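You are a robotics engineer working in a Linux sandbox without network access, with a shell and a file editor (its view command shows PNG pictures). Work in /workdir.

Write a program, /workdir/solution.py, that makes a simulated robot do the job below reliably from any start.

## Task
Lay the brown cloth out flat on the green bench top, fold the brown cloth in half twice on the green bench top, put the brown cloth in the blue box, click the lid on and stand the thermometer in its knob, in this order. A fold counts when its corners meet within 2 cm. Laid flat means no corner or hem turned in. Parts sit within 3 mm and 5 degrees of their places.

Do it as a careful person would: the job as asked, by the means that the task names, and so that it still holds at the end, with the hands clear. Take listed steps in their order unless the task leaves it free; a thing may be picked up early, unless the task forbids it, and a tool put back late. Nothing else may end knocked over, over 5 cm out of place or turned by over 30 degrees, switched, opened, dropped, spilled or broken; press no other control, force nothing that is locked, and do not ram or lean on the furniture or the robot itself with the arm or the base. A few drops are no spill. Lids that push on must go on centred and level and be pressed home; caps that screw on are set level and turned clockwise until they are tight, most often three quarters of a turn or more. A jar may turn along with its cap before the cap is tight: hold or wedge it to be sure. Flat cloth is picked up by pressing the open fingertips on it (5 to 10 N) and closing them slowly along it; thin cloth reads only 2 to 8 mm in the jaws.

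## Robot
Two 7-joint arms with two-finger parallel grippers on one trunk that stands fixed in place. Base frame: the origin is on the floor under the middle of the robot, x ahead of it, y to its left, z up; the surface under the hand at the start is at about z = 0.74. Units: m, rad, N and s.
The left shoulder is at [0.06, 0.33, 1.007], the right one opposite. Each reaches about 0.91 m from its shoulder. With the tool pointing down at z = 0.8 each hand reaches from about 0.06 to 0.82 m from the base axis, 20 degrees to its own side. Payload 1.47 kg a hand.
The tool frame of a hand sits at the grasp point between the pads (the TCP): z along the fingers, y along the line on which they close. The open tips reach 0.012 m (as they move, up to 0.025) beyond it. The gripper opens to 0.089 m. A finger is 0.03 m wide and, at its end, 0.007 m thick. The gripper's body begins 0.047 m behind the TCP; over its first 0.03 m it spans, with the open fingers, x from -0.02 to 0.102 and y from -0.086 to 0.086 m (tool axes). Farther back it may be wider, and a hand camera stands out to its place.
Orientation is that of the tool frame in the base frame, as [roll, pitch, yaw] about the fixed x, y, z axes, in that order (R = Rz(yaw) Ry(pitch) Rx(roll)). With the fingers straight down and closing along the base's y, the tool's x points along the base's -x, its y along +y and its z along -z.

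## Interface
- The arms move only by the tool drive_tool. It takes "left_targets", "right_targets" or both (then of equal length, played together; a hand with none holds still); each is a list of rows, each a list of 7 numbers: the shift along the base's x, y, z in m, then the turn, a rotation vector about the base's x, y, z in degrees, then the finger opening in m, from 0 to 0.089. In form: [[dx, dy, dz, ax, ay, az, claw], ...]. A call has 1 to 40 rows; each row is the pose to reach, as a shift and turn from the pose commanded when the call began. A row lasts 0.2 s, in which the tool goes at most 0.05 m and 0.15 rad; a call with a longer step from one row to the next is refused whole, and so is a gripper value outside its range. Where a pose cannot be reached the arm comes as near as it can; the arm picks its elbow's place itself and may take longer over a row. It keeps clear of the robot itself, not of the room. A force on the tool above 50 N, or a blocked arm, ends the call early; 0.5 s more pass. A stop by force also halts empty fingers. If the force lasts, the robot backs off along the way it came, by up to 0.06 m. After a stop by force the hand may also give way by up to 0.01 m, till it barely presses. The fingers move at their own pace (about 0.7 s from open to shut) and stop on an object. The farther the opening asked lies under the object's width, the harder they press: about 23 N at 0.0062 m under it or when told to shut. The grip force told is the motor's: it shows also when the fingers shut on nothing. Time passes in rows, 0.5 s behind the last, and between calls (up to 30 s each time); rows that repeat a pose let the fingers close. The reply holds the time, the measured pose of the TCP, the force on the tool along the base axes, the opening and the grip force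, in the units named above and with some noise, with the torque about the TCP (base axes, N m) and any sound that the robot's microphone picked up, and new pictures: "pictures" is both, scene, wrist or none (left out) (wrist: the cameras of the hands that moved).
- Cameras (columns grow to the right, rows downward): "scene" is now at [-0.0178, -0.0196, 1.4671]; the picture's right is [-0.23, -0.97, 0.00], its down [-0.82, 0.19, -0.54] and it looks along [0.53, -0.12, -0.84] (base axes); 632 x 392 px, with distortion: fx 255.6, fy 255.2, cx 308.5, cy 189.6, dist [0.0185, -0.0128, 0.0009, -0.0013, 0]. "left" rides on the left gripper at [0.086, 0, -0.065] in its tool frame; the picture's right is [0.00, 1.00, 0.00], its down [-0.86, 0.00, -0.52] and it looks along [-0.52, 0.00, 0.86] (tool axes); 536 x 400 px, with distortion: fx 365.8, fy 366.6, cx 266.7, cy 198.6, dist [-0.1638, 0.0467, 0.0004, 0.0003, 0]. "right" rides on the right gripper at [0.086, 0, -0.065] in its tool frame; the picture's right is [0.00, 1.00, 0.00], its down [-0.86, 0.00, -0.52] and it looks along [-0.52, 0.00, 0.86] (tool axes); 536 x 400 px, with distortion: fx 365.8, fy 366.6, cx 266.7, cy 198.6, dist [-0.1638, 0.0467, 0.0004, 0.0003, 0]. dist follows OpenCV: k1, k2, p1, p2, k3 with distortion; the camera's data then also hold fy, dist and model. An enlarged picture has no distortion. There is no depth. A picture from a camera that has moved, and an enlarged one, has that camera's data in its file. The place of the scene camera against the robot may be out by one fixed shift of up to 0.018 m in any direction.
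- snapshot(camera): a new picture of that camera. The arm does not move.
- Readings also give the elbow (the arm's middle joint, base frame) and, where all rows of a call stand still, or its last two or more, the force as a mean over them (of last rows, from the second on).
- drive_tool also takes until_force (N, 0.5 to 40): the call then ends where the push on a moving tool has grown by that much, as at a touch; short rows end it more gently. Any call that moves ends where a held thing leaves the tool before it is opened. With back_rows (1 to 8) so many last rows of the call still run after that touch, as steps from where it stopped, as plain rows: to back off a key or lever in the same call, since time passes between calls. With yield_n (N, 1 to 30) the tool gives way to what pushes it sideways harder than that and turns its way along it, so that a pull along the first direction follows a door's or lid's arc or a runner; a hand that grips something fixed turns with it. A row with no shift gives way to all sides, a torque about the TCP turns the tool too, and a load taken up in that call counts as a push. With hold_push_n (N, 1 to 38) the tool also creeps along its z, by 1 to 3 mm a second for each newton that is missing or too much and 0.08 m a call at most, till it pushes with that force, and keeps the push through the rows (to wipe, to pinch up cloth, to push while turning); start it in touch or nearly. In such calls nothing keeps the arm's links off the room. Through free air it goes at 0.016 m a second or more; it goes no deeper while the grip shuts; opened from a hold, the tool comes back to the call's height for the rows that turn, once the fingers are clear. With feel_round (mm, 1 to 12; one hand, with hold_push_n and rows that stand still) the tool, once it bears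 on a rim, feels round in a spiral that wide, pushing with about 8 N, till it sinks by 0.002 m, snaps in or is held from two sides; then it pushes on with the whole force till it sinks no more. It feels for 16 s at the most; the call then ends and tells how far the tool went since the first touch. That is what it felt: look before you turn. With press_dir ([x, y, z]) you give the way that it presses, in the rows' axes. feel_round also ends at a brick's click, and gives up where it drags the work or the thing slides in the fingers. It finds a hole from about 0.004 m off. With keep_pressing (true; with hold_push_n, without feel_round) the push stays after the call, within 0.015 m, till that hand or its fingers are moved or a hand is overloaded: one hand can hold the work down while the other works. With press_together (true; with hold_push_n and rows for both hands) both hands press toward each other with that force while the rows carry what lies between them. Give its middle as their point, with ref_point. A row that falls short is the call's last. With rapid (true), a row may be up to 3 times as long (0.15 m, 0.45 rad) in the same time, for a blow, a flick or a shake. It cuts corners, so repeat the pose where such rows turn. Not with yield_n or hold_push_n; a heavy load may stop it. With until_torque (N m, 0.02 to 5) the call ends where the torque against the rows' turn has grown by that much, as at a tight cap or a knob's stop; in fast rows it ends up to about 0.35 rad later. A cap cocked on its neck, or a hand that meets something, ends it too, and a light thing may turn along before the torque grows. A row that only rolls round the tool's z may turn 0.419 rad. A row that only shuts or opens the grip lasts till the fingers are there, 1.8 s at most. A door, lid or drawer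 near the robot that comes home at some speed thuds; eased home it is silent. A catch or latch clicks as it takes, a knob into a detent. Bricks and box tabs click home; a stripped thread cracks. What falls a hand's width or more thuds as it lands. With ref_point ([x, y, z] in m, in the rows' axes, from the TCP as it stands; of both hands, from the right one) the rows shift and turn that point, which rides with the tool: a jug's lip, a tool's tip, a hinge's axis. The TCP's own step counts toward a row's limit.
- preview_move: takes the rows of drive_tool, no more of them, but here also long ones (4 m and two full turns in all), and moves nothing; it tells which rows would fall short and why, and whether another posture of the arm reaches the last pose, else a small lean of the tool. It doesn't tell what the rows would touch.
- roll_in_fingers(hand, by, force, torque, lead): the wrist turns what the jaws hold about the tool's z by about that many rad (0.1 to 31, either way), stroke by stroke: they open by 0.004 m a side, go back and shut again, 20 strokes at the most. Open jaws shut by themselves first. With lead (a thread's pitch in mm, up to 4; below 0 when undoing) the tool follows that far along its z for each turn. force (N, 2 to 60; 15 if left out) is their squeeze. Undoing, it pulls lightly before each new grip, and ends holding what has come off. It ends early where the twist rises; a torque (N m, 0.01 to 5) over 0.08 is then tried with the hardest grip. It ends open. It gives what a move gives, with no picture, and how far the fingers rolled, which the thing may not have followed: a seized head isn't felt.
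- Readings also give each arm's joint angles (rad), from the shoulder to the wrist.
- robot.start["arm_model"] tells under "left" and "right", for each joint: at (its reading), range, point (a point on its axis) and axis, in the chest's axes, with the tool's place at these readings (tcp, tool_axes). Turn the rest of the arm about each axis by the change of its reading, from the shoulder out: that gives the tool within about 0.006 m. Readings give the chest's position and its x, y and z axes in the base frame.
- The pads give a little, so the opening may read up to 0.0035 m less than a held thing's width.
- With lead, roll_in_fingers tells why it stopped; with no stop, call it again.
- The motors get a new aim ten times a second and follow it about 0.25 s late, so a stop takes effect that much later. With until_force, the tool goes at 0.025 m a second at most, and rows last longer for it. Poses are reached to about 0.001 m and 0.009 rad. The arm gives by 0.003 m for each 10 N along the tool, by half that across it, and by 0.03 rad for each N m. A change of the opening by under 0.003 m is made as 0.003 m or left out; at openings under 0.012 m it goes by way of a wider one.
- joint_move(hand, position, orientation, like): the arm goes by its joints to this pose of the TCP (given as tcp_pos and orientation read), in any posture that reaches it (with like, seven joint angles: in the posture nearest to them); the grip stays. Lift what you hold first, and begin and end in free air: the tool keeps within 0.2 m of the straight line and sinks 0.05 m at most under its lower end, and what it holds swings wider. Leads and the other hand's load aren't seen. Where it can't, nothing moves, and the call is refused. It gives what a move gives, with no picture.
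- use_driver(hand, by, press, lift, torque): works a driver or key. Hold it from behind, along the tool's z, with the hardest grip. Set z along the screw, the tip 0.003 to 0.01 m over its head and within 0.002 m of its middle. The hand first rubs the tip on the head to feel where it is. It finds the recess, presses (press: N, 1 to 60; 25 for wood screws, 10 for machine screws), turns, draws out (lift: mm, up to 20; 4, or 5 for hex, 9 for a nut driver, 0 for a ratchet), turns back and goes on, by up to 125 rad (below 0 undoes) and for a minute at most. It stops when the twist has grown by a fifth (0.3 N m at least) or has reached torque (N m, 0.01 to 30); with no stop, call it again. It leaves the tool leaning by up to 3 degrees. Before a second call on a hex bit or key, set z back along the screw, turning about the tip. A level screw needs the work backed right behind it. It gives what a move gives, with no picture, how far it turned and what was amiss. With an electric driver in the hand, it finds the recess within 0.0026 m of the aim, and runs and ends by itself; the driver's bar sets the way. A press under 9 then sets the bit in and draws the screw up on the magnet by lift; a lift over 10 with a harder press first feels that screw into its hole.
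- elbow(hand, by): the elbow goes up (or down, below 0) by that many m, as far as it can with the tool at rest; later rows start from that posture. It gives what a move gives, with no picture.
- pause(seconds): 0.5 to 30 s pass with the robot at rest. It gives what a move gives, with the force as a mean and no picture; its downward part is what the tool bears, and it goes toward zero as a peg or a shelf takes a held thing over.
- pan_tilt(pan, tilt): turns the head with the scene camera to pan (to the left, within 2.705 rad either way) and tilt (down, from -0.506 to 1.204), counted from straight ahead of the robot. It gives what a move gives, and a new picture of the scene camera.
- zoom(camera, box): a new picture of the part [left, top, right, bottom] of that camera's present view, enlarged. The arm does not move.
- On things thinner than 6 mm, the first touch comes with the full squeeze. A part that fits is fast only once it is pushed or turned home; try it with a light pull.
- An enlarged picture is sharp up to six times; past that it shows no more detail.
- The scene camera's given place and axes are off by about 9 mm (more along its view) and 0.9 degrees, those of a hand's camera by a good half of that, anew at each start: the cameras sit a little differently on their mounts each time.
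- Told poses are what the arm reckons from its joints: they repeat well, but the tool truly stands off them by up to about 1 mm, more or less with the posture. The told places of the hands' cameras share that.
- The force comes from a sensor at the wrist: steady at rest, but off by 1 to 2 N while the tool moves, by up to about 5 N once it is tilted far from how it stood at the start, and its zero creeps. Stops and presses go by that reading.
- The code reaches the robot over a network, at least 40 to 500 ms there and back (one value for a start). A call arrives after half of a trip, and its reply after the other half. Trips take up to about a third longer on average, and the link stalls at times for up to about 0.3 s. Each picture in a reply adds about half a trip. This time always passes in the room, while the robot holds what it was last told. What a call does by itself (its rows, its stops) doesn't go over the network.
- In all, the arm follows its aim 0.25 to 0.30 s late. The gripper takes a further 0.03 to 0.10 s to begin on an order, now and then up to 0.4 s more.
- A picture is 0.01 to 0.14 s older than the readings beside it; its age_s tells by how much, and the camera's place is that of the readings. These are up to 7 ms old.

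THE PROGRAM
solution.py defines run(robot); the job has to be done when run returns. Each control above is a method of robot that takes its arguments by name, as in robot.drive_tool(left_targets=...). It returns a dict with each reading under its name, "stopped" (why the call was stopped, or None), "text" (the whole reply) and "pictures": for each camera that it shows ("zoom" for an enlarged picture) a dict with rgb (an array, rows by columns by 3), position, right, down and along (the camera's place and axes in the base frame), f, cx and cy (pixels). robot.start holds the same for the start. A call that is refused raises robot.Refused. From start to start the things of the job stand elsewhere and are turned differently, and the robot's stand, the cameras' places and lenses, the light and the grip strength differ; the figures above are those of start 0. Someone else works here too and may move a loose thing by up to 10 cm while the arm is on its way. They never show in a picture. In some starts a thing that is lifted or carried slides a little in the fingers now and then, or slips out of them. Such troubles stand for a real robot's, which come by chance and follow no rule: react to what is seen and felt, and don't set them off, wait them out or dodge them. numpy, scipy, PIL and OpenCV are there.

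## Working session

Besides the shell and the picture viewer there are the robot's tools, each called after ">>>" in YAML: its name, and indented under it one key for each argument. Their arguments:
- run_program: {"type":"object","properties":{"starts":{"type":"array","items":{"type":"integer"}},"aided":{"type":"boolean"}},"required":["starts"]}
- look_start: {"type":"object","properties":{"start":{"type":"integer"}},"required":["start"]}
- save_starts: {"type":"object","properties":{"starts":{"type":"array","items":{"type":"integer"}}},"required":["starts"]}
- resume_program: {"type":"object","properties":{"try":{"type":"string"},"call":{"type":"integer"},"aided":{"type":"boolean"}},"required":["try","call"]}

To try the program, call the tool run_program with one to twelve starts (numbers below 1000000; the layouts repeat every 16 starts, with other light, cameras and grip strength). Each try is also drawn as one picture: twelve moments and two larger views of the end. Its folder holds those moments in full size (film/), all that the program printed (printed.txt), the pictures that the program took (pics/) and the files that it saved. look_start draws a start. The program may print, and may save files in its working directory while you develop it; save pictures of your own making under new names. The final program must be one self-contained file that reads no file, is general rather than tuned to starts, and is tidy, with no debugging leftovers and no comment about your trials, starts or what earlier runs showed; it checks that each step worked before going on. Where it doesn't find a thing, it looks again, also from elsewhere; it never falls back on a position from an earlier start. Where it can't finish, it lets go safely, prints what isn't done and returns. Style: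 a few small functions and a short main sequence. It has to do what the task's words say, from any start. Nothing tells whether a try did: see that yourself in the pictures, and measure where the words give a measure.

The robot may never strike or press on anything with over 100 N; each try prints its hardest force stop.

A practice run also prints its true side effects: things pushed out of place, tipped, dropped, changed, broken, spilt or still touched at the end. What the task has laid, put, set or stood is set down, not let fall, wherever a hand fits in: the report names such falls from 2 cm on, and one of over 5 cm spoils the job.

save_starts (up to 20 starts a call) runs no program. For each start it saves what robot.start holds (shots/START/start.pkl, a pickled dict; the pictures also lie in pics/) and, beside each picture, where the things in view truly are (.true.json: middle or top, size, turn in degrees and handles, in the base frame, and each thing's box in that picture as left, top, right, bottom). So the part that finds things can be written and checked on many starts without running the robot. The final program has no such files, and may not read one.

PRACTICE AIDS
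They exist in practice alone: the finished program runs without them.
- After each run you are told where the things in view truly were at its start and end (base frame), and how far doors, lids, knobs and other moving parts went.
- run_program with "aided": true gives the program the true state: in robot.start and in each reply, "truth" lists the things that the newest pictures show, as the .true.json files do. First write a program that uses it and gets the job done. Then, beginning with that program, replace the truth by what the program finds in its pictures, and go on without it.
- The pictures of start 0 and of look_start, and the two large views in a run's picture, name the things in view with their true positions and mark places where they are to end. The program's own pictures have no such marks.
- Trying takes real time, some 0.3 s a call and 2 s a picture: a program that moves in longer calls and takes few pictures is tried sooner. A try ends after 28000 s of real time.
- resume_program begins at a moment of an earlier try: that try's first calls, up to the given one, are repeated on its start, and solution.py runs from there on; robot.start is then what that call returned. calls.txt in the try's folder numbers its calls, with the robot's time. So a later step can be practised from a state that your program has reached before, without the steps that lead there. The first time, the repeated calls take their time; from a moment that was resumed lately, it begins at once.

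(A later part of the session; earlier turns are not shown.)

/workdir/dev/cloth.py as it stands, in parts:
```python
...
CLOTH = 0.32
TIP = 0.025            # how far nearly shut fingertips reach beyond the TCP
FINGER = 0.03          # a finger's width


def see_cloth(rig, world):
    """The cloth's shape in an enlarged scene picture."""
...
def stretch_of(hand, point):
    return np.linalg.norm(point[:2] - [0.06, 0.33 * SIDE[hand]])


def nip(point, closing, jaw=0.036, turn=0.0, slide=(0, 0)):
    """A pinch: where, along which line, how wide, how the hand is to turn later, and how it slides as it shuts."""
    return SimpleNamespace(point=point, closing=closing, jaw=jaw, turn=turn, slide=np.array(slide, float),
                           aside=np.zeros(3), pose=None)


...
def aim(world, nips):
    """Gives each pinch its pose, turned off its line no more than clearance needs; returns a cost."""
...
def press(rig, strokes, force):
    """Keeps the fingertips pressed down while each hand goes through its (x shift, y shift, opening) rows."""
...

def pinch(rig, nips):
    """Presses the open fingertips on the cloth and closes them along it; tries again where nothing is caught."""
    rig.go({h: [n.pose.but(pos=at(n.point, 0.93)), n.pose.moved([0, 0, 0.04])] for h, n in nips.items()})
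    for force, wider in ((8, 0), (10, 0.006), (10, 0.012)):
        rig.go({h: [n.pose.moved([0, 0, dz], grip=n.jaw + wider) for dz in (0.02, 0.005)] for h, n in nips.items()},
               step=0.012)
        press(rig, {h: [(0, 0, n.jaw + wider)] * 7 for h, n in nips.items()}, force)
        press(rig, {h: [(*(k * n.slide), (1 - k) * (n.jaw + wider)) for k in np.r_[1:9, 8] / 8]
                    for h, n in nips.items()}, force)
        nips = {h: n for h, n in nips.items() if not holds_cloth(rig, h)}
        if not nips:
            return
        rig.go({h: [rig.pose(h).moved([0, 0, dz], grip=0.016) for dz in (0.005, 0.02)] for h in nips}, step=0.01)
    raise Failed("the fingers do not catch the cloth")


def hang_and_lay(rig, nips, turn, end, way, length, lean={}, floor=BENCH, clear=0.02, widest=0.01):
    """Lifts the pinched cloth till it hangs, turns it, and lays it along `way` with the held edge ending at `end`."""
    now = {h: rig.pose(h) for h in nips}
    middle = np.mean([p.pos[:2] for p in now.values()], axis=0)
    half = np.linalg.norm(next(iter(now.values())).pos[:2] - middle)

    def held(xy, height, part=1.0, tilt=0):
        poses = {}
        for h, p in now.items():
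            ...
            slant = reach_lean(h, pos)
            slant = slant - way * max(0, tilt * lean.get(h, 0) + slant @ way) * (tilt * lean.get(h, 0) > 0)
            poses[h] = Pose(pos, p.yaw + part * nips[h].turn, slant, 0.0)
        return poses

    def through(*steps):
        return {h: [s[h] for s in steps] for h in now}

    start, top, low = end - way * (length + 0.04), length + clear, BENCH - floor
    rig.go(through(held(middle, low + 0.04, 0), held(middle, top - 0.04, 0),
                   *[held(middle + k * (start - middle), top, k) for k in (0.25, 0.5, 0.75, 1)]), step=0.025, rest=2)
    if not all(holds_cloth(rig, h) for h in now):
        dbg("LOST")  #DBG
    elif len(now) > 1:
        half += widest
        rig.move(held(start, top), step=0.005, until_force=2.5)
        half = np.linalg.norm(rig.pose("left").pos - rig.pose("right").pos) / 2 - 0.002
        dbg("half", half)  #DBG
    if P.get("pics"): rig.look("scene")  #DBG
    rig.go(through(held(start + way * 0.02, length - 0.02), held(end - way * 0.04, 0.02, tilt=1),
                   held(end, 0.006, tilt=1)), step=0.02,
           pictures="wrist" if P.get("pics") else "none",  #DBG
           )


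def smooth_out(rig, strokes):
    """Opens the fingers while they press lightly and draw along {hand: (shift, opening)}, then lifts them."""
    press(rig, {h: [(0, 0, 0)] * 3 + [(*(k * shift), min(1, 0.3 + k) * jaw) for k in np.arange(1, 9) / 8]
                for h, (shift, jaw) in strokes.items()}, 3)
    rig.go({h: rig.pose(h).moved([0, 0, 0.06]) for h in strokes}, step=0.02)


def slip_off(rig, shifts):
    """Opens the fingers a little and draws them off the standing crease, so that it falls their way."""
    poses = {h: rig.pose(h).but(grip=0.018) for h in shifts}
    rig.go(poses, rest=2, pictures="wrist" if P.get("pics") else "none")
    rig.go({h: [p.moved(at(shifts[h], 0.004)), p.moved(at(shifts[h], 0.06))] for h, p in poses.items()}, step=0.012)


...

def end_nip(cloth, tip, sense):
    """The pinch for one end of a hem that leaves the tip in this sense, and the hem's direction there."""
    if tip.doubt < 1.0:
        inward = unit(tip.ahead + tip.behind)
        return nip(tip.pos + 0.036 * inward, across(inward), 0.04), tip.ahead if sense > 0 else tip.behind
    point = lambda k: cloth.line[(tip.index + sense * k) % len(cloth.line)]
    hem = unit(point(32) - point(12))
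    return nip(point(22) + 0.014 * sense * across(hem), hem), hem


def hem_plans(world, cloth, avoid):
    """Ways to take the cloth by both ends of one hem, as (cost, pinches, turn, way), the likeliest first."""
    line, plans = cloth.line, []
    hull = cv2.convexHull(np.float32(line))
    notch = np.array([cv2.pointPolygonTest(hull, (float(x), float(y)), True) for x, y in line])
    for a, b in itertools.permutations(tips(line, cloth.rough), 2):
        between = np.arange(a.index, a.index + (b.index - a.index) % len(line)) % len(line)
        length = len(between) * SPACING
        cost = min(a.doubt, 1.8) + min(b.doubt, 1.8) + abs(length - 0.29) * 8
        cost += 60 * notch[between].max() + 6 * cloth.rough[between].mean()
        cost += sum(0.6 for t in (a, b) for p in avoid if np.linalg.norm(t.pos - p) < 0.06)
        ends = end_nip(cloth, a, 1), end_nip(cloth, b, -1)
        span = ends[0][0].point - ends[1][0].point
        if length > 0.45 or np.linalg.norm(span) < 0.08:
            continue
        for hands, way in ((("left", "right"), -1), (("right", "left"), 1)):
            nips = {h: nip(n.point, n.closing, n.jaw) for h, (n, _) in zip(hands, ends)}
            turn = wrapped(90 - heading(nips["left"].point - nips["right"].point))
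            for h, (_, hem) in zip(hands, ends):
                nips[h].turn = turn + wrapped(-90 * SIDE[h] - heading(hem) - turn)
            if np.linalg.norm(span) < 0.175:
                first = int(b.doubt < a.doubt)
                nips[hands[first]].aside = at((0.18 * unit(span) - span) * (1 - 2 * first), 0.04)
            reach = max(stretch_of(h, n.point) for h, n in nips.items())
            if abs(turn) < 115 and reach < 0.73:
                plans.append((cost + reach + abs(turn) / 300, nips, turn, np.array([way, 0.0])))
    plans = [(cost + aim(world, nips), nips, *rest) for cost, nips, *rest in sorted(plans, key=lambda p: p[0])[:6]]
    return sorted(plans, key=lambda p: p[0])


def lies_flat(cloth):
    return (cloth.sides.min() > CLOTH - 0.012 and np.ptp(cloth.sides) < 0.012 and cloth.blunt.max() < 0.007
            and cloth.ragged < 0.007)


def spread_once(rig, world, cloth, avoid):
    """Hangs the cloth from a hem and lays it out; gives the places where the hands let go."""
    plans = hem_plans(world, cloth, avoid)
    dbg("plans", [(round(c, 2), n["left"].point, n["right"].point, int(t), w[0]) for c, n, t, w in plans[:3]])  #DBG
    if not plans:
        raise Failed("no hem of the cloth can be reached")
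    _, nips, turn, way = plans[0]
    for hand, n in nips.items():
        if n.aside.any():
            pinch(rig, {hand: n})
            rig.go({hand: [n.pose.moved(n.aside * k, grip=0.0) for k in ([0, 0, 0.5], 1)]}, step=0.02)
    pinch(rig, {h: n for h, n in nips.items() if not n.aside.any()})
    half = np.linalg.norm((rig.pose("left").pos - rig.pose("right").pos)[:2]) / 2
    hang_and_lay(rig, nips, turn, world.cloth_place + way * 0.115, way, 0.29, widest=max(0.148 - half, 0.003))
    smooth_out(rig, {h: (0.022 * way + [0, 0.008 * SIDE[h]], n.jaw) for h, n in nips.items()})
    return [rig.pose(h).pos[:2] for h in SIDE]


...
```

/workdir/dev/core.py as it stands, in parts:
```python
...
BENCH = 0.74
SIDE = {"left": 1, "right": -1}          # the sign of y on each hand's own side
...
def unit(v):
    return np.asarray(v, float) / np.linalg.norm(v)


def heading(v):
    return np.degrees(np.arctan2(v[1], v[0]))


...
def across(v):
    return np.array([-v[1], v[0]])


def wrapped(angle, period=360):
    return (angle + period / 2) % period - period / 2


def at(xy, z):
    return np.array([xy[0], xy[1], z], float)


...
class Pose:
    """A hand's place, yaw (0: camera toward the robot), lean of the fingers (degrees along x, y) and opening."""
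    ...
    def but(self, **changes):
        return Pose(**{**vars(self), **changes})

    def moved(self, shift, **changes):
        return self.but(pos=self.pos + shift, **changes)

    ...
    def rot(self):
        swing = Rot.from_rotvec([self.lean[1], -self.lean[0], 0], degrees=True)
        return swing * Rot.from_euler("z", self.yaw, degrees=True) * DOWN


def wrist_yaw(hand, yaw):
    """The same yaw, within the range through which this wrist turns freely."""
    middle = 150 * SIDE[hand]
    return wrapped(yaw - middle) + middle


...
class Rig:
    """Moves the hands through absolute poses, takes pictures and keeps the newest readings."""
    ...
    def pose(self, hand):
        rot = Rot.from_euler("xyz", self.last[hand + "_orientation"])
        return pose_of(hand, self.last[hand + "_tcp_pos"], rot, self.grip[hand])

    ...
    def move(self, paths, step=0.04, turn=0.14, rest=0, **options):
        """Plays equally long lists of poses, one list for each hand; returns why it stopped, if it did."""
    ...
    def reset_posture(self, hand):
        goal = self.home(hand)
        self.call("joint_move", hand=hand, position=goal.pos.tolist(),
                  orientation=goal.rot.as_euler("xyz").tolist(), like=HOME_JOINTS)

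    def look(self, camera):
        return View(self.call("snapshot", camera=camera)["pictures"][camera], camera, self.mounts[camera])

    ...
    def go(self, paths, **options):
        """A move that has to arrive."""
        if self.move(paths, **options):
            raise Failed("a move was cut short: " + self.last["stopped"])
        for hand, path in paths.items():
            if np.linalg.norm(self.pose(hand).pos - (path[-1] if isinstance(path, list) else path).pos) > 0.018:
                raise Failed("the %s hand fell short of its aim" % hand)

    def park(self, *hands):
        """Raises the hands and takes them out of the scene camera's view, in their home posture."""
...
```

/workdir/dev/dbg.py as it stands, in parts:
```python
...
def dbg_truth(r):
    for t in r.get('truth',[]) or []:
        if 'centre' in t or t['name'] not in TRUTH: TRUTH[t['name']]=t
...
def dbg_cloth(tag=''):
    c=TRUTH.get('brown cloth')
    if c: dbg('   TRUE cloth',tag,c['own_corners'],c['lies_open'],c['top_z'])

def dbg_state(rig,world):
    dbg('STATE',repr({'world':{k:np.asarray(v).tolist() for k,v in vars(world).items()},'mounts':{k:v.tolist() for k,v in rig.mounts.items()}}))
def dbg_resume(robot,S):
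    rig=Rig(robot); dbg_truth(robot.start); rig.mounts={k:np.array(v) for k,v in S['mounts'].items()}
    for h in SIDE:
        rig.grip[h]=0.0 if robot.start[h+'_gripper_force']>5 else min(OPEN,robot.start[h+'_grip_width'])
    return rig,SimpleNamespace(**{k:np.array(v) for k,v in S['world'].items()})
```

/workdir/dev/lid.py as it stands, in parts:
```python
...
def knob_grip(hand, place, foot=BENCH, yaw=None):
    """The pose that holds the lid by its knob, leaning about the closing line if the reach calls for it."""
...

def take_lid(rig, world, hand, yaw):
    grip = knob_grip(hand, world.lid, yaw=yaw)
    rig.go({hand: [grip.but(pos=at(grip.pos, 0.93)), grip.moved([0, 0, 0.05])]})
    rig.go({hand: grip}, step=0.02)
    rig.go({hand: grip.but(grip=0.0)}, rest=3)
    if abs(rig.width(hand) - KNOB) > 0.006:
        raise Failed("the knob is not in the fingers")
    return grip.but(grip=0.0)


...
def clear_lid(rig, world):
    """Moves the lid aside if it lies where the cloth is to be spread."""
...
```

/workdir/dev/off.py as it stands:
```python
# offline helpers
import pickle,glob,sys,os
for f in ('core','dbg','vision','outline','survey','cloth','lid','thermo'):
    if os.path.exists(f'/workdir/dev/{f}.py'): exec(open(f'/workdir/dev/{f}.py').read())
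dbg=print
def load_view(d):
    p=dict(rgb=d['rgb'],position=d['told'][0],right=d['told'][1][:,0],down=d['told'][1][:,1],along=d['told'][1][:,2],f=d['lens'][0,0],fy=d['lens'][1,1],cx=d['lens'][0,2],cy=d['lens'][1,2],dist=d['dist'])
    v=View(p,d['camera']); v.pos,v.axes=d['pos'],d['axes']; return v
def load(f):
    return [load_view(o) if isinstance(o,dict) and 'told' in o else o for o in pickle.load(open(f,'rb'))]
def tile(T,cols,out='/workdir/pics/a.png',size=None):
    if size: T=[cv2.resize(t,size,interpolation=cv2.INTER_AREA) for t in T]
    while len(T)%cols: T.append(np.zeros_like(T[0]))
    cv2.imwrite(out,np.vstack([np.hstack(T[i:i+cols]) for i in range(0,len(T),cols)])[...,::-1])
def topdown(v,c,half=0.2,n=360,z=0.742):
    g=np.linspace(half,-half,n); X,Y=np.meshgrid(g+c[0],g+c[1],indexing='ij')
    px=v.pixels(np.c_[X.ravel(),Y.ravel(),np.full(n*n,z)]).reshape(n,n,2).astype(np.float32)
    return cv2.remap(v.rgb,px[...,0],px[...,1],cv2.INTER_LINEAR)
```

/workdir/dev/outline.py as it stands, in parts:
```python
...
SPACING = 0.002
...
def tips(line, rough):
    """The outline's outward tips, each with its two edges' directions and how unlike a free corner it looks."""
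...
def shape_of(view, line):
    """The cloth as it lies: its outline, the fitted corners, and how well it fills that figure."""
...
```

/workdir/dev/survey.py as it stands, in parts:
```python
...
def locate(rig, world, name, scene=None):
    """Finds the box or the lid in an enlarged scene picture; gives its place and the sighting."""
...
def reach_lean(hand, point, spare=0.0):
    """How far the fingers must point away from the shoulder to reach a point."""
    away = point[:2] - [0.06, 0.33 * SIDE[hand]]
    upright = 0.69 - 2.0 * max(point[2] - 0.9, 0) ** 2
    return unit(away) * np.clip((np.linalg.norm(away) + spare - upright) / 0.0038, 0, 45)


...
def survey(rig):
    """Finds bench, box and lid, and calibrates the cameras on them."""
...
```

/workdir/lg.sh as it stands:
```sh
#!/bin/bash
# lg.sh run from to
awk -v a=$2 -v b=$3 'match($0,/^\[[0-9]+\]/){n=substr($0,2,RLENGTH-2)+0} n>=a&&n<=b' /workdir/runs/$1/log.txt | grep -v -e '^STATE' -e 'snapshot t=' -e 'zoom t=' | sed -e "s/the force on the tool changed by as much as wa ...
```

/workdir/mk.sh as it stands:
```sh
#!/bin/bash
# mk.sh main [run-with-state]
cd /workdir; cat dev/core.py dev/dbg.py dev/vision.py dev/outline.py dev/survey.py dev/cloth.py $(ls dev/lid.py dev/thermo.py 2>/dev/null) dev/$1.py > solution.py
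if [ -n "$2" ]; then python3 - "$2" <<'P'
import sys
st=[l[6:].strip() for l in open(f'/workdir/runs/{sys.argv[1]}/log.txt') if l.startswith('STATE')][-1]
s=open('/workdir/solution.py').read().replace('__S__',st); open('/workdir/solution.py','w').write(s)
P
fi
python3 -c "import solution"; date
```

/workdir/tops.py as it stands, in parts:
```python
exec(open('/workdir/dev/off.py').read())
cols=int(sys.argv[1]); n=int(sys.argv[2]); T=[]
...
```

View /workdir/pics/a.png

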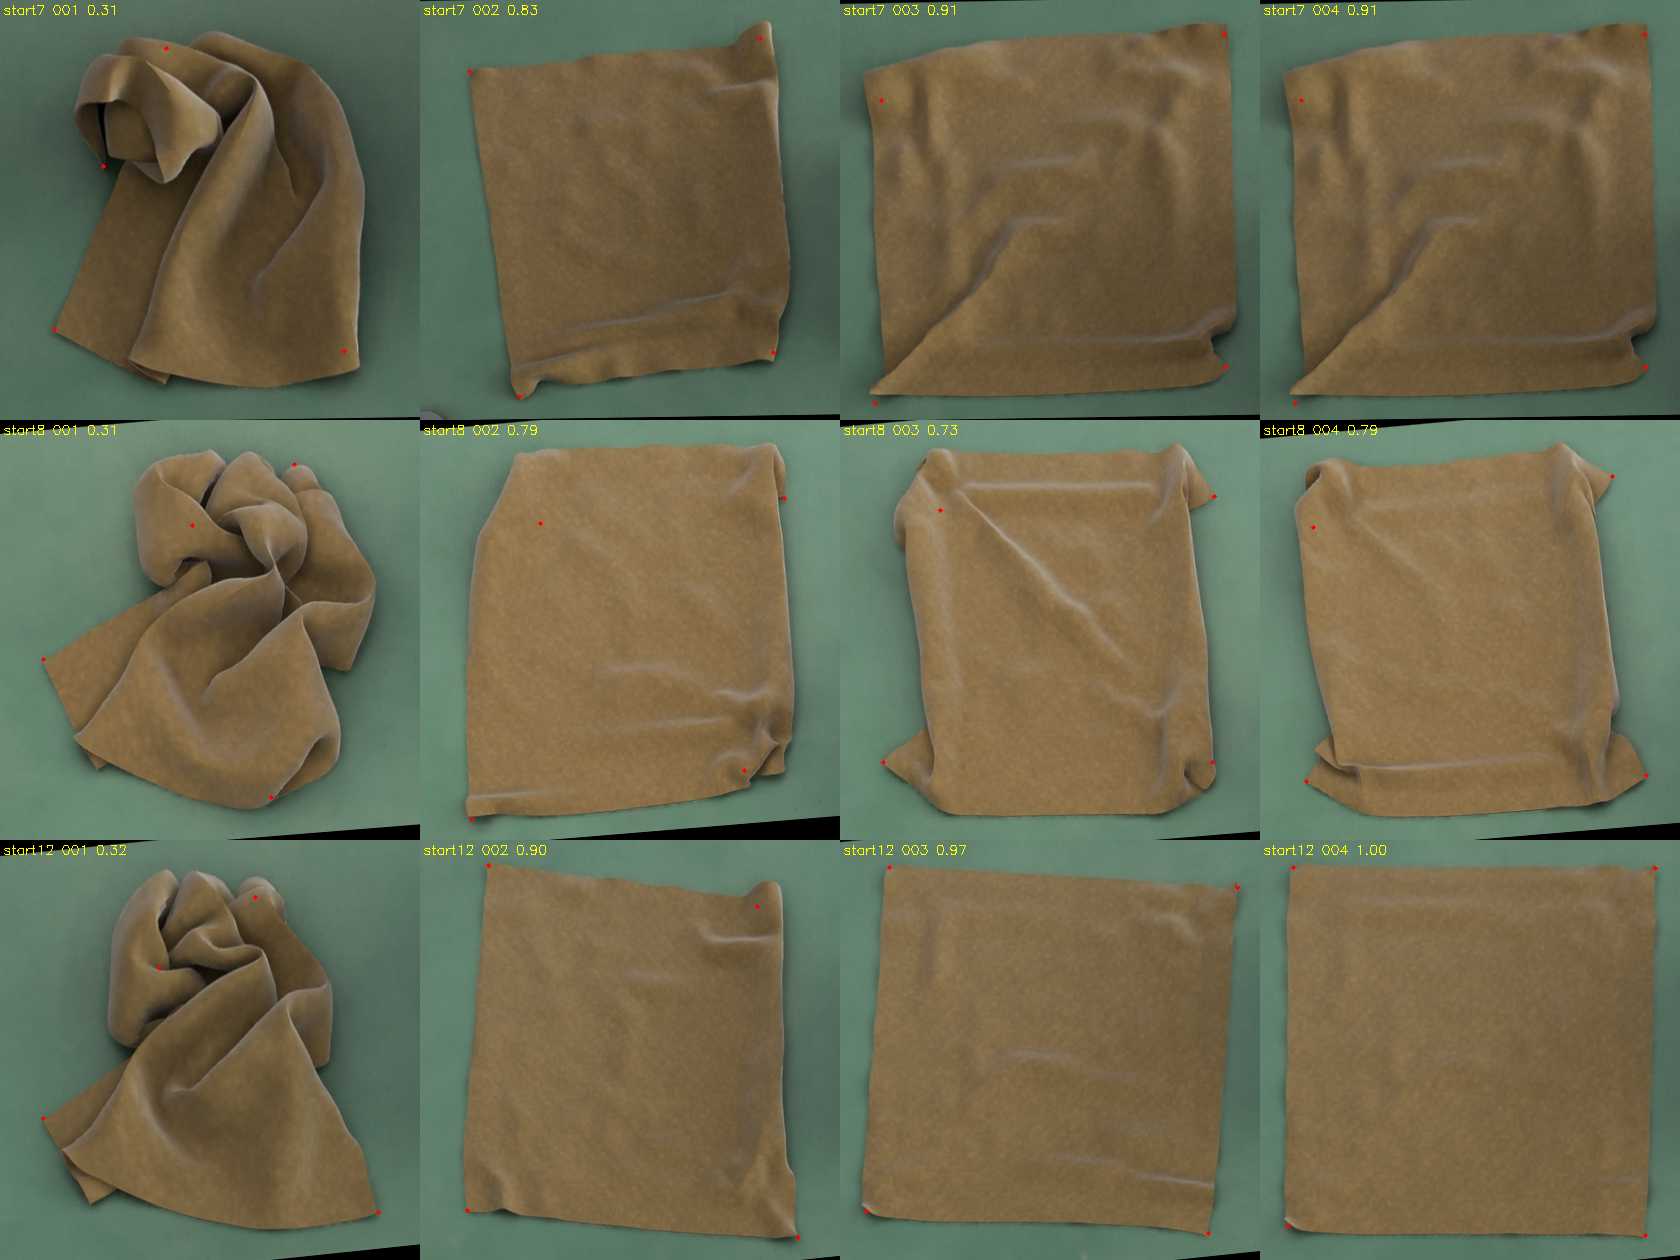

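```bash
cd /workdir && for s in 7 12; do echo == $s; grep -h "TRUE\|SEEN\|plans\|half\|FAILED" runs/015_start$s/log.txt | sed 's/np.float64//g; s/array//g' | cut -c1-200; done; ./lg.sh 015_start12 20 48 250
```

```text
== 7
   TRUE cloth  [[0.457, 0.14, 0.741], [0.532, 0.1, 0.741], [0.34, -0.013, 0.741], [0.354, 0.171, 0.742]] 0.31 0.809
   SEEN sides [0.2112 0.1587 0.2122 0.1863] blunt [0.0184 0.0178 0.0146 0.0132] ragged 0.0214 area 0.347
plans [((6.58), ([0.3646, 0.1361]), ([0.3511, 0.0069]), 5, (-1.0)), ((7.72), ([0.5162, 0.0345]), ([0.3511, 0.0069]), 80, (1.0)), ((8.46), ([0.5247, 0.0785]), ([0.3511, 0.0069]), 67, (1.0))]
half 0.11535803125478886
   TRUE cloth  [[0.643, 0.252, 0.741], [0.675, -0.03, 0.741], [0.371, -0.042, 0.742], [0.328, 0.203, 0.741]] 0.83 0.763
   SEEN sides [0.3091 0.2991 0.3131 0.272 ] blunt [0.0164 0.0028 0.0032 0.0006] ragged 0.0175 area 0.867
plans [((4.97), ([0.6193, 0.2227]), ([0.3663, 0.1991]), 84, (-1.0)), ((5.49), ([0.6193, 0.2227]), ([ 0.6561, -0.0073]), -9, (1.0)), ((6.71), ([ 0.3903, -0.018 ]), ([ 0.6467, -0.0315]), -86, (-1.0))]
half 0.13405973871796167
   TRUE cloth  [[0.394, 0.245, 0.759], [0.662, 0.24, 0.741], [0.72, -0.063, 0.752], [0.426, -0.065, 0.741]] 0.91 0.759
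   SEEN sides [0.3238 0.3219 0.306  0.3135] blunt [0.0176 0.0045 0.0133 0.0048] ragged 0.0232 area 0.963
plans [((4.3), ([0.6662, 0.2254]), ([ 0.7025, -0.0404]), -7, (1.0)), ((5.89), ([ 0.503 , -0.0597]), ([ 0.7025, -0.0404]), -95, (-1.0)), ((6.68), ([ 0.4641, -0.0515]), ([ 0.7025, -0.0404]), -92, (-1.0)
FAILED the right hand fell short of its aim
   TRUE cloth  [[0.394, 0.245, 0.759], [0.662, 0.24, 0.741], [0.72, -0.063, 0.752], [0.426, -0.065, 0.741]] 0.91 0.759
   SEEN sides [0.3243 0.3218 0.3055 0.3135] blunt [0.018  0.0042 0.0133 0.0044] ragged 0.0233 area 0.963
== 12
   TRUE cloth  [[0.599, 0.068, 0.741], [0.645, 0.004, 0.741], [0.436, -0.078, 0.743], [0.498, 0.145, 0.742]] 0.32 0.792
   SEEN sides [0.2479 0.1965 0.2147 0.1995] blunt [0.017  0.0062 0.0912 0.0033] ragged 0.0633 area 0.338
plans [((8.0), ([0.465, 0.112]), ([ 0.4544, -0.046 ]), 3, (-1.0)), ((8.66), ([ 0.6248, -0.004 ]), ([ 0.4544, -0.046 ]), 76, (1.0)), ((8.75), ([ 0.4544, -0.046 ]), ([ 0.6248, -0.004 ]), -103, (-1.0))]
half 0.11431813057301084
   TRUE cloth  [[0.748, 0.226, 0.746], [0.709, -0.027, 0.75], [0.397, -0.066, 0.749], [0.423, 0.246, 0.741]] 0.9 0.76
   SEEN sides [0.3226 0.2794 0.3282 0.3127] blunt [0.0056 0.0007 0.0007 0.0077] ragged 0.0176 area 0.941
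plans [((4.32), ([0.7227, 0.2042]), ([0.4489, 0.2225]), 93, (-1.0)), ((4.92), ([0.4489, 0.2225]), ([ 0.4234, -0.0382]), 5, (-1.0)), ((4.95), ([0.7227, 0.2042]), ([ 0.7053, -0.006 ]), 4, (1.0))]
half 0.1415585768945903
   TRUE cloth  [[0.403, 0.254, 0.755], [0.719, 0.233, 0.741], [0.701, -0.087, 0.748], [0.383, -0.06, 0.741]] 0.97 0.755
   SEEN sides [0.3154 0.3242 0.327  0.3252] blunt [0.0047 0.0011 0.0045 0.0098] ragged 0.0072 area 1.017
plans [((3.38), ([0.6915, 0.2099]), ([ 0.6803, -0.0609]), 2, (1.0)), ((4.15), ([ 0.4111, -0.0383]), ([ 0.6803, -0.0609]), -85, (-1.0)), ((4.39), ([0.6915, 0.2099]), ([0.4285, 0.2288]), 94, (-1.0))]
half 0.1341044176358725
   TRUE cloth  [[0.398, 0.253, 0.755], [0.717, 0.249, 0.741], [0.716, -0.073, 0.746], [0.39, -0.064, 0.741]] 1.0 0.755
   SEEN sides [0.328  0.3275 0.3276 0.3229] blunt [0.003  0.0019 0.0038 0.0094] ragged 0.0066 area 1.039
[20] reset_posture<park<clear_lid joint_move t=42.6 | l [0.3503,0.4397,1.1003] y90 l[0,0] F[-0.3,0.0,0.1] w0.0889 q[0.6,-0.7,-0.6,2.1,-0.4,1.6,-1.5]
   TRUE cloth  [[0.599,0.068,0.741],[0.645,0.004,0.741],[0.436,-0.078,0.743],[0.498,0.145,0.742]] 0.32 0.792
   SEEN sides [0.2479 0.1965 0.2147 0.1995] blunt [0.017  0.0062 0.0912 0.0033] ragged 0.0633 area 0.338
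plans [((8.0),([0.465,0.112]),([ 0.4544,-0.046 ]),3,(-1.0)),((8.66),([ 0.6248,-0.004 ]),([ 0.4544,-0.046 ]),76,(1.0)),((8.75),([ 0.4544,-0.046 ]),([ 0.6248,-0.004 ]),-103,(-1.0))]
[25] go<pinch<spread_once  t=48.5 | r [0.4535,-0.046,0.8042] y-137 l[0,0] F[0.0,-0.5,0.1] w0.0402
[26] go<pinch<spread_once  t=50.1 | r [0.4555,-0.0464,0.771] y-137 l[0,0] F[-0.2,-0.3,-0.1] w0.0402
[27] press<pinch<spread_once  t=52.2 | r [0.4565,-0.0455,0.765] y-137 l[0,0] F[0.0,-0.8,7.4] w0.0406
[28] press<pinch<spread_once  t=56.4 | r [0.4573,-0.0449,0.7657] y-137 l[0,0] F[-0.2,-0.4,8.7] w0.0023
[29] go<spread_once  t=57.7 | r [0.4501,-0.0693,0.7995] y-137 l[0,0] F[0.0,-0.3,-0.2] w0.0023
[30] go<pinch<spread_once  t=61.2 | l [0.4652,0.1117,0.8045] y151 l[0,0] F[0.4,-0.2,-0.4] w0.0355
[31] go<pinch<spread_once  t=62.8 | l [0.4651,0.1123,0.7698] y151 l[0,0] F[-0.3,0.0,0.2] w0.0355
[32] press<pinch<spread_once  t=64.9 | l [0.4662,0.1107,0.767] y151 l[0,-1] F[-2.1,0.2,8.9] w0.0359
[33] press<pinch<spread_once  t=68.0 | l [0.4666,0.1104,0.7673] y151 l[0,-1] F[0.1,-1.1,6.3] w0.0
[34] go<pinch<spread_once  t=69.4 | l [0.4644,0.1121,0.7824] y151 l[0,0] F[-0.2,-0.1,-0.2] w0.016
[35] go<pinch<spread_once  t=70.7 | l [0.4656,0.1122,0.7711] y151 l[0,0] F[0.0,-0.1,-0.2] w0.0421
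[36] press<pinch<spread_once  t=72.8 | l [0.4675,0.1107,0.7658] y151 l[0,0] F[-0.8,0.0,8.4] w0.0425
[37] press<pinch<spread_once  t=76.8 | l [0.4691,0.1104,0.7676] y151 l[0,0] F[0.9,0.5,10.4] w0.0023
[38] go<hang_and_lay<spread_once  t=83.7 | l [0.771,0.1771,1.0677] y210 l[26,-6] F[-0.2,0.2,0.2] w0.0023 | r [0.7683,-0.0049,1.0754] y-149 l[36,17] F[-1.6,-1.0,0.6] w0.0023
[39] hang_and_lay<spread_once  t=86.0 | l [0.7734,0.2019,1.0714] y209 l[25,-5] F[-0.3,-1.7,0.6] w0.0023 | r [0.7667,-0.0306,1.0757] y-149 l[33,14] F[-1.1,1.4,0.6] w0.0023 stopped in row 8 (left hand): FORCE
half 0.11431813057301084
[40] go<hang_and_lay<spread_once  t=91.8 | l [0.445,0.1995,0.7711] y210 l[0,1] F[0.1,-3.2,0.0] w0.0023 | r [0.4368,-0.0289,0.7702] y-149 l[0,0] F[0.3,2.8,-0.1] w0.0023
[41] press<smooth_out<spread_once  t=94.7 | l [0.4244,0.2085,0.7666] y210 l[0,0] F[0.6,-0.3,2.3] w0.0363 | r [0.4163,-0.0365,0.7653] y-150 l[0,0] F[0.8,0.2,3.2] w0.0406
[42] go<smooth_out<spread_once  t=96.3 | l [0.4236,0.209,0.8245] y210 l[0,1] F[-0.1,0.1,-0.4] w0.0359 | r [0.4153,-0.0377,0.8232] y-150 l[0,-1] F[-0.2,-0.2,0.3] w0.0402
[43] park  t=100.8 | l [0.3507,0.4404,1.1011] y90 l[0,-1] F[-0.1,0.1,0.0] w0.0889 q[0.9,-0.9,-0.7,2.1,-0.5,1.8,-1.3] | r [0.3495,-0.4404,1.0999] y-90 l[0,1] F[0.1,0.1,0.0] w0.0889 q[0.2,-0.6,-0.4,2.2,-0.2,1.6,-1.7]
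   TRUE cloth  [[0.748,0.226,0.746],[0.709,-0.027,0.75],[0.397,-0.066,0.749],[0.423,0.246,0.741]] 0.9 0.76
   SEEN sides [0.3226 0.2794 0.3282 0.3127] blunt [0.0056 0.0007 0.0007 0.0077] ragged 0.0176 area 0.941
plans [((4.32),([0.7227,0.2042]),([0.4489,0.2225]),93,(-1.0)),((4.92),([0.4489,0.2225]),([ 0.4234,-0.0382]),5,(-1.0)),((4.95),([0.7227,0.2042]),([ 0.7053,-0.006 ]),4,(1.0))]
[46] go<pinch<spread_once  t=107.8 | l [0.7222,0.2042,0.8051] y38 l[1,0] F[0.1,0.3,-0.3] w0.0402 | r [0.4492,0.223,0.8056] y-220 l[0,0] F[-0.1,-0.4,-0.2] w0.0398
[47] go<pinch<spread_once  t=109.3 | l [0.7229,0.2043,0.7699] y38 l[0,0] F[0.4,0.0,0.1] w0.0402 | r [0.4488,0.2232,0.7692] y-220 l[0,0] F[-0.2,-0.2,0.1] w0.0398
[48] press<pinch<spread_once  t=111.5 | l [0.7242,0.2042,0.7658] y38 l[0,0] F[-1.1,0.9,7.9] w0.0406 | r [0.45,0.2244,0.765] y-220 l[0,0] F[-0.9,-2.4,8.7] w0.0402
```

```bash
cd /workdir && cat > /tmp/c.py <<'E'
exec(open('/workdir/dev/off.py').read())
T=[]
for f in sorted(glob.glob('runs/015_start12/*_cloth.pkl'))[1:]:
    v,line,tr=load(f)
    for P in sorted(tr['own_corners'],key=lambda p:(p[0]>0.54,-p[1])):
        im=topdown(v,P,0.04,300); cv2.circle(im,(150,150),2,(255,0,0),-1); cv2.putText(im,str(P),(3,14),0,0.45,(255,255,0),1); T.append(im)
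tile(T,4)
E
python3 /tmp/c.py
```

```text
(no output)
```

View /workdir/pics/a.png

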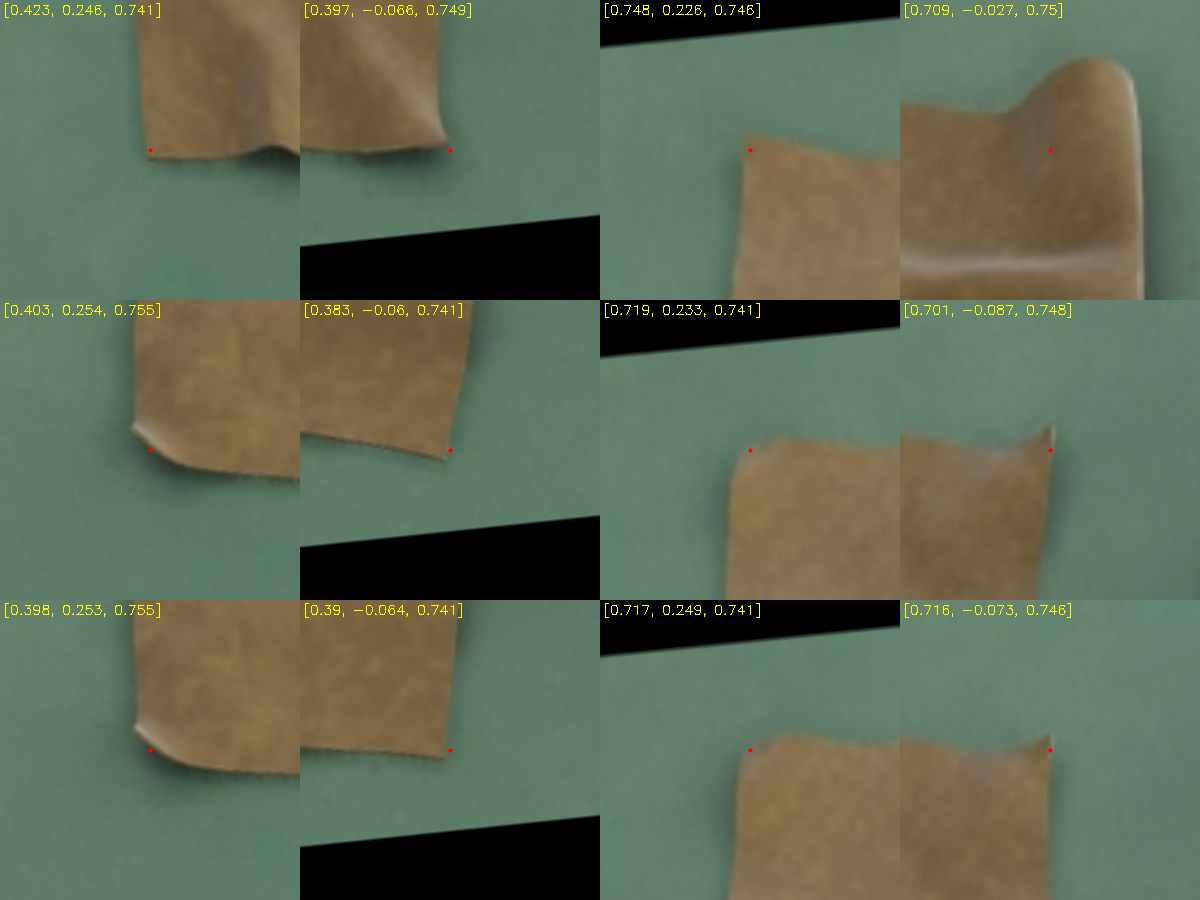

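```bash
cd /workdir && python3 - <<'E'
s=open('dev/cloth.py').read()
a=s.index('def end_nip'); b=s.index('def lies_flat')
s=s[:a]+'''def end_nip(cloth, tip, sense):
    """The pinch across the hem that leaves the tip in this sense; it keeps off a free corner, which would crease."""
    point = lambda k: cloth.line[(tip.index + sense * k) % len(cloth.line)]
    k = 22 if cloth.area < HEAP else P["clean"] if tip.doubt < 1.0 else P["doubt"]
    hem = unit(point(k + 10) - point(k - 10))
    return nip(point(k) + 0.014 * sense * across(hem), hem)


def hem_cost(cloth, a, b):
    """How unlike the two ends of one hem these tips look."""
    line = cloth.line
    between = np.arange(a.index, a.index + (b.index - a.index) % len(line)) % len(line)
    length, chord = len(between) * SPACING, np.linalg.norm(a.pos - b.pos)
    doubt = min(a.doubt, 1.8) + min(b.doubt, 1.8)
    if length > 0.45:
        return np.inf
    if cloth.area > HEAP:
        return doubt + 30 * max(abs(chord - CLOTH) - 0.008, 0) + 5 * (length - chord)
    hull = cv2.convexHull(np.float32(line))
    notch = max(cv2.pointPolygonTest(hull, (float(x), float(y)), True) for x, y in line[between])
    return doubt + abs(length - 0.29) * 8 + 60 * notch + 6 * cloth.rough[between].mean()


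def hem_plans(world, cloth, avoid):
    """Ways to take the cloth by both ends of one hem, as (cost, pinches, turn, way), the likeliest first."""
    plans = []
    for a, b in itertools.permutations(tips(cloth.line, cloth.rough), 2):
        cost = hem_cost(cloth, a, b) + sum(0.3 for t in (a, b) for p in avoid if np.linalg.norm(t.pos - p) < 0.06)
        ends = end_nip(cloth, a, 1), end_nip(cloth, b, -1)
        span = ends[0].point - ends[1].point
        if cost == np.inf or np.linalg.norm(span) < 0.08:
            continue
        for hands, way in ((("left", "right"), -1), (("right", "left"), 1)):
            nips = {h: nip(n.point, n.closing, n.jaw) for h, n in zip(hands, ends)}
            turn = wrapped(90 - heading(nips["left"].point - nips["right"].point))
            for h, n in nips.items():
                n.turn = turn + wrapped(-90 * SIDE[h] - heading(n.closing) - turn)
            if np.linalg.norm(span) < 0.175:
                first = int(b.doubt < a.doubt)
                nips[hands[first]].aside = at((0.18 * unit(span) - span) * (1 - 2 * first), 0.04)
            reach = max(stretch_of(h, n.point) for h, n in nips.items())
            if abs(turn) < 115 and reach < 0.72:
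                plans.append((cost + reach + abs(turn) / 300, nips, turn, np.array([way, 0.0])))
    plans = [(cost + aim(world, nips), nips, *rest) for cost, nips, *rest in sorted(plans, key=lambda p: p[0])[:6]]
    return sorted(plans, key=lambda p: p[0])


'''+s[b:]
s=s.replace('FINGER = 0.03          # a finger\'s width\n','HEAP = 0.55 * CLOTH ** 2    # under this area the cloth is a heap\n')
s=s.replace('''    rig.go({h: [n.pose.but(pos=at(n.point, 0.93)), n.pose.moved([0, 0, 0.04])] for h, n in nips.items()})
''','''    rig.go({h: [above(h, n.pose), n.pose.moved([0, 0, 0.04])] for h, n in nips.items()})
''')
s=s.replace('''def pinch(rig, nips):''','''def above(hand, pose):
    """The pose from which the hand comes down to this one."""
    pos = at(pose.pos, 0.92)
    return pose.but(pos=pos, lean=max(pose.lean, reach_lean(hand, pos), key=np.linalg.norm))


def pinch(rig, nips):''')
s=s.replace('''def hang_and_lay(rig, nips, turn, end, way, length, lean={}, floor=BENCH, clear=0.02, widest=0.01):''','''def hang_and_lay(rig, nips, turn, end, way, length, drag=0.04, lean={}, floor=BENCH, clear=0.02, widest=0.01):''')
s=s.replace('''    start, top, low = end - way * (length + 0.04), length + clear, BENCH - floor
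''','''    top, low = length + clear, BENCH - floor
    while drag > 0.03 and any(stretch_of(h, p.pos) > 0.77 for h, p in held(end - way * (length + drag), top).items()):
        drag -= 0.01
    start = end - way * (length + drag)
''')
s=s.replace('''    rig.go(through(held(start + way * 0.02, length - 0.02), held(end - way * 0.04, 0.02, tilt=1),
                   held(end, 0.006, tilt=1)), step=0.02,''','''    rig.go(through(held(start + way * 0.01, length - 0.015), held(start + way * (drag - 0.02), length - 0.025),
                   held(end - way * 0.03, 0.02, tilt=1), held(end, 0.006, tilt=1)), step=0.02,''')
s=s.replace('''world.cloth_place + way * 0.115, way, 0.29, widest=max(0.148 - half, 0.003))
    smooth_out(rig, {h: (0.022 * way + [0, 0.008 * SIDE[h]], n.jaw) for h, n in nips.items()})''','''world.cloth_place + way * 0.135, way, 0.3, P["drag"], widest=max(0.148 - half, 0.003))
    smooth_out(rig, {h: (0.01 * way + [0, 0.018 * SIDE[h]], n.jaw) for h, n in nips.items()})''')
s=s.replace('rig.go(poses, rest=2, pictures="wrist" if P.get("pics") else "none")','''rig.go(poses, rest=2,
           pictures="wrist" if P.get("pics") else "none",  #DBG
           )''')
open('dev/cloth.py','w').write(s)

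s=open('dev/lid.py').read()
s=s.replace('''def take_lid(rig, world, hand, yaw):
    grip = knob_grip(hand, world.lid, yaw=yaw)
''','''def take_lid(rig, world, hand, yaw):
    world.lid = locate(rig, world, "lid")[0]
    grip = knob_grip(hand, world.lid, yaw=yaw)
''')
open('dev/lid.py','w').write(s)
E
cat > dev/e9.py <<'E'


P=dict(shift=0.012,bite=0.026,bite4=0.026,pics=False,clean=19,doubt=13,drag=0.10)
def iron(rig,strokes):
    poses={h:Pose(at(c-0.04*o,BENCH+TIP+0.005),wrist_yaw(h,wrapped(heading(o)+90-90*SIDE[h],180)+90*SIDE[h]),grip=0.0) for h,(c,o) in strokes.items()}
    rig.go({h:[above(h,p),p.moved([0,0,0.03])] for h,p in poses.items()})
    rig.go({h:[p,p.moved(at(0.03*strokes[h][1],-0.001))] for h,p in poses.items()},step=0.01)
    press(rig,{h:[(0,0,0)]*8 for h in poses},10)
    rig.go({h:rig.pose(h).moved([0,0,0.05]) for h in poses})
def resumed(robot):
    P['pics']=True
    rig,world=dbg_resume(robot,__S__)
    cloth=see_cloth(rig,world)
    for near in (1,0):
        cs=sorted(sorted(cloth.corners,key=lambda c:c[0]*(1 if near else -1))[:2],key=lambda c:-c[1])
        iron(rig,{h:(c,unit(c-cloth.middle)) for h,c in zip(SIDE,cs)})
    rig.park(); cloth=see_cloth(rig,world)
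    for step in (first_fold,second_fold,box_cloth):
        step(rig,world,cloth); rig.park()
        cloth=see_cloth(rig,world)
def run(robot):
    if robot.start['time_s']>0:
        resumed(robot); print('real',_T0,_time.time()); return
    rig=Rig(robot); dbg_truth(robot.start)
    for h in SIDE: rig.reset_posture(h)
    world=survey(rig)
    world.cloth_place=np.array([max(0.35,world.bench[:,0].min()+0.035)+0.16, world.box[1]+0.111+0.09+0.16])
    rig.park()
    clear_lid(rig,world)
    dbg_state(rig,world)
    avoid=[]
    for k in range(4):
        cloth=see_cloth(rig,world)
        if lies_flat(cloth) or k==3: break
        try:
            avoid=spread_once(rig,world,cloth,avoid)
        except Failed as e:
            dbg('FAILED',e); rig.move({h:rig.pose(h).but(grip=0.03) for h in SIDE},rest=2)
        rig.park()
    print('real',_T0,_time.time())
E
./mk.sh e9 015_start12; tail -5 runs/015_start12/calls.txt | cut -c1-200
cat > /tmp/v2.py <<'E'
exec(open('/workdir/dev/off.py').read())
P=dict(clean=19,doubt=13)
T=[]
for d in sys.argv[1:]:
    S=eval([l[6:] for l in open(d+'/log.txt') if l.startswith('STATE')][-1]); world=SimpleNamespace(**{k:np.array(v) for k,v in S['world'].items()})
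    for f in sorted(glob.glob(d+'/*_cloth.pkl')):
        v,line,tr=load(f); cloth=shape_of(v,line); c=(line.min(0)+line.max(0))/2; half=0.2; n=400
        im=topdown(v,c,half,n); px=lambda P:(int((c[1]+half-P[1])/(2*half)*n),int((c[0]+half-P[0])/(2*half)*n))
        for t in tips(line,cloth.rough): cv2.putText(im,'%.1f'%t.doubt,px(t.pos),0,0.4,(255,255,255),1)
        if tr:
            for Q in tr['own_corners']: cv2.circle(im,px(Q),2,(255,0,0),-1)
        pl=hem_plans(world,cloth,[])
        if pl:
            for h,nn in pl[0][1].items():
                y=nn.pose.rot.apply([0,1,0])[:2]; cv2.line(im,px(nn.point-y*0.018),px(nn.point+y*0.018),(0,255,255) if h=='left' else (0,0,255),2)
        cv2.putText(im,d.split('_')[1]+' %.2f '%(tr['lies_open'] if tr else 0)+' '.join('%.1f'%p[0] for p in pl[:3])+(' FLAT' if lies_flat(cloth) else ''),(3,14),0,0.45,(255,255,0),1); T.append(im)
tile(T,4)
E
python3 /tmp/v2.py runs/015_start7 runs/015_start8 runs/015_start12
```

```text
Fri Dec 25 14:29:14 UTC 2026
69 188.3 s drive_tool
70 189.8 s drive_tool
71 194.4 s drive_tool
72 194.6 s snapshot
73 194.9 s zoom
```

View /workdir/pics/a.png

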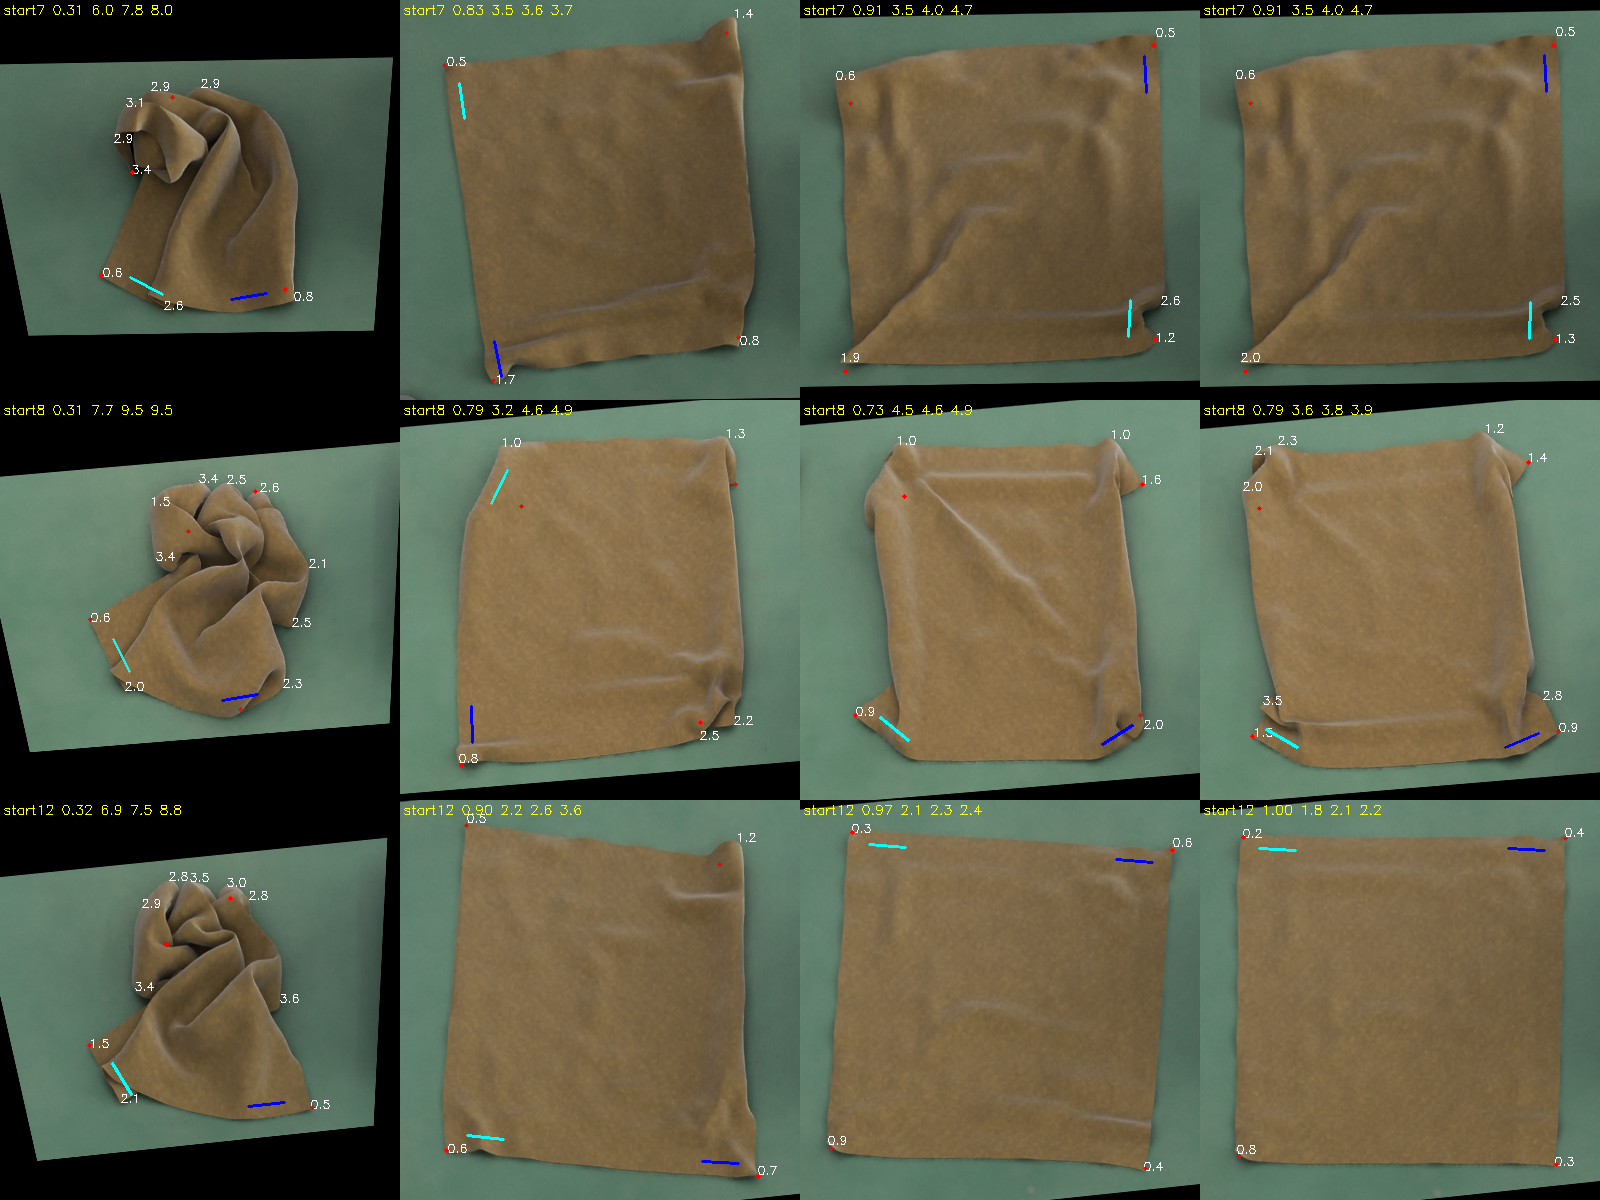

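```bash
cd /workdir && sed -i 's/    k = 22 if cloth.area < HEAP else P\["clean"\] if tip.doubt < 1.0 else P\["doubt"\]/    k = ((16, 20) if cloth.area < HEAP else (P["clean"], P["doubt"]))[int(tip.doubt > 1.0)]/' dev/cloth.py && grep -n "k = " dev/cloth.py && ./mk.sh e9 015_start12
```

```text
170:    k = ((16, 20) if cloth.area < HEAP else (P["clean"], P["doubt"]))[int(tip.doubt > 1.0)]
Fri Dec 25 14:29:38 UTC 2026
```

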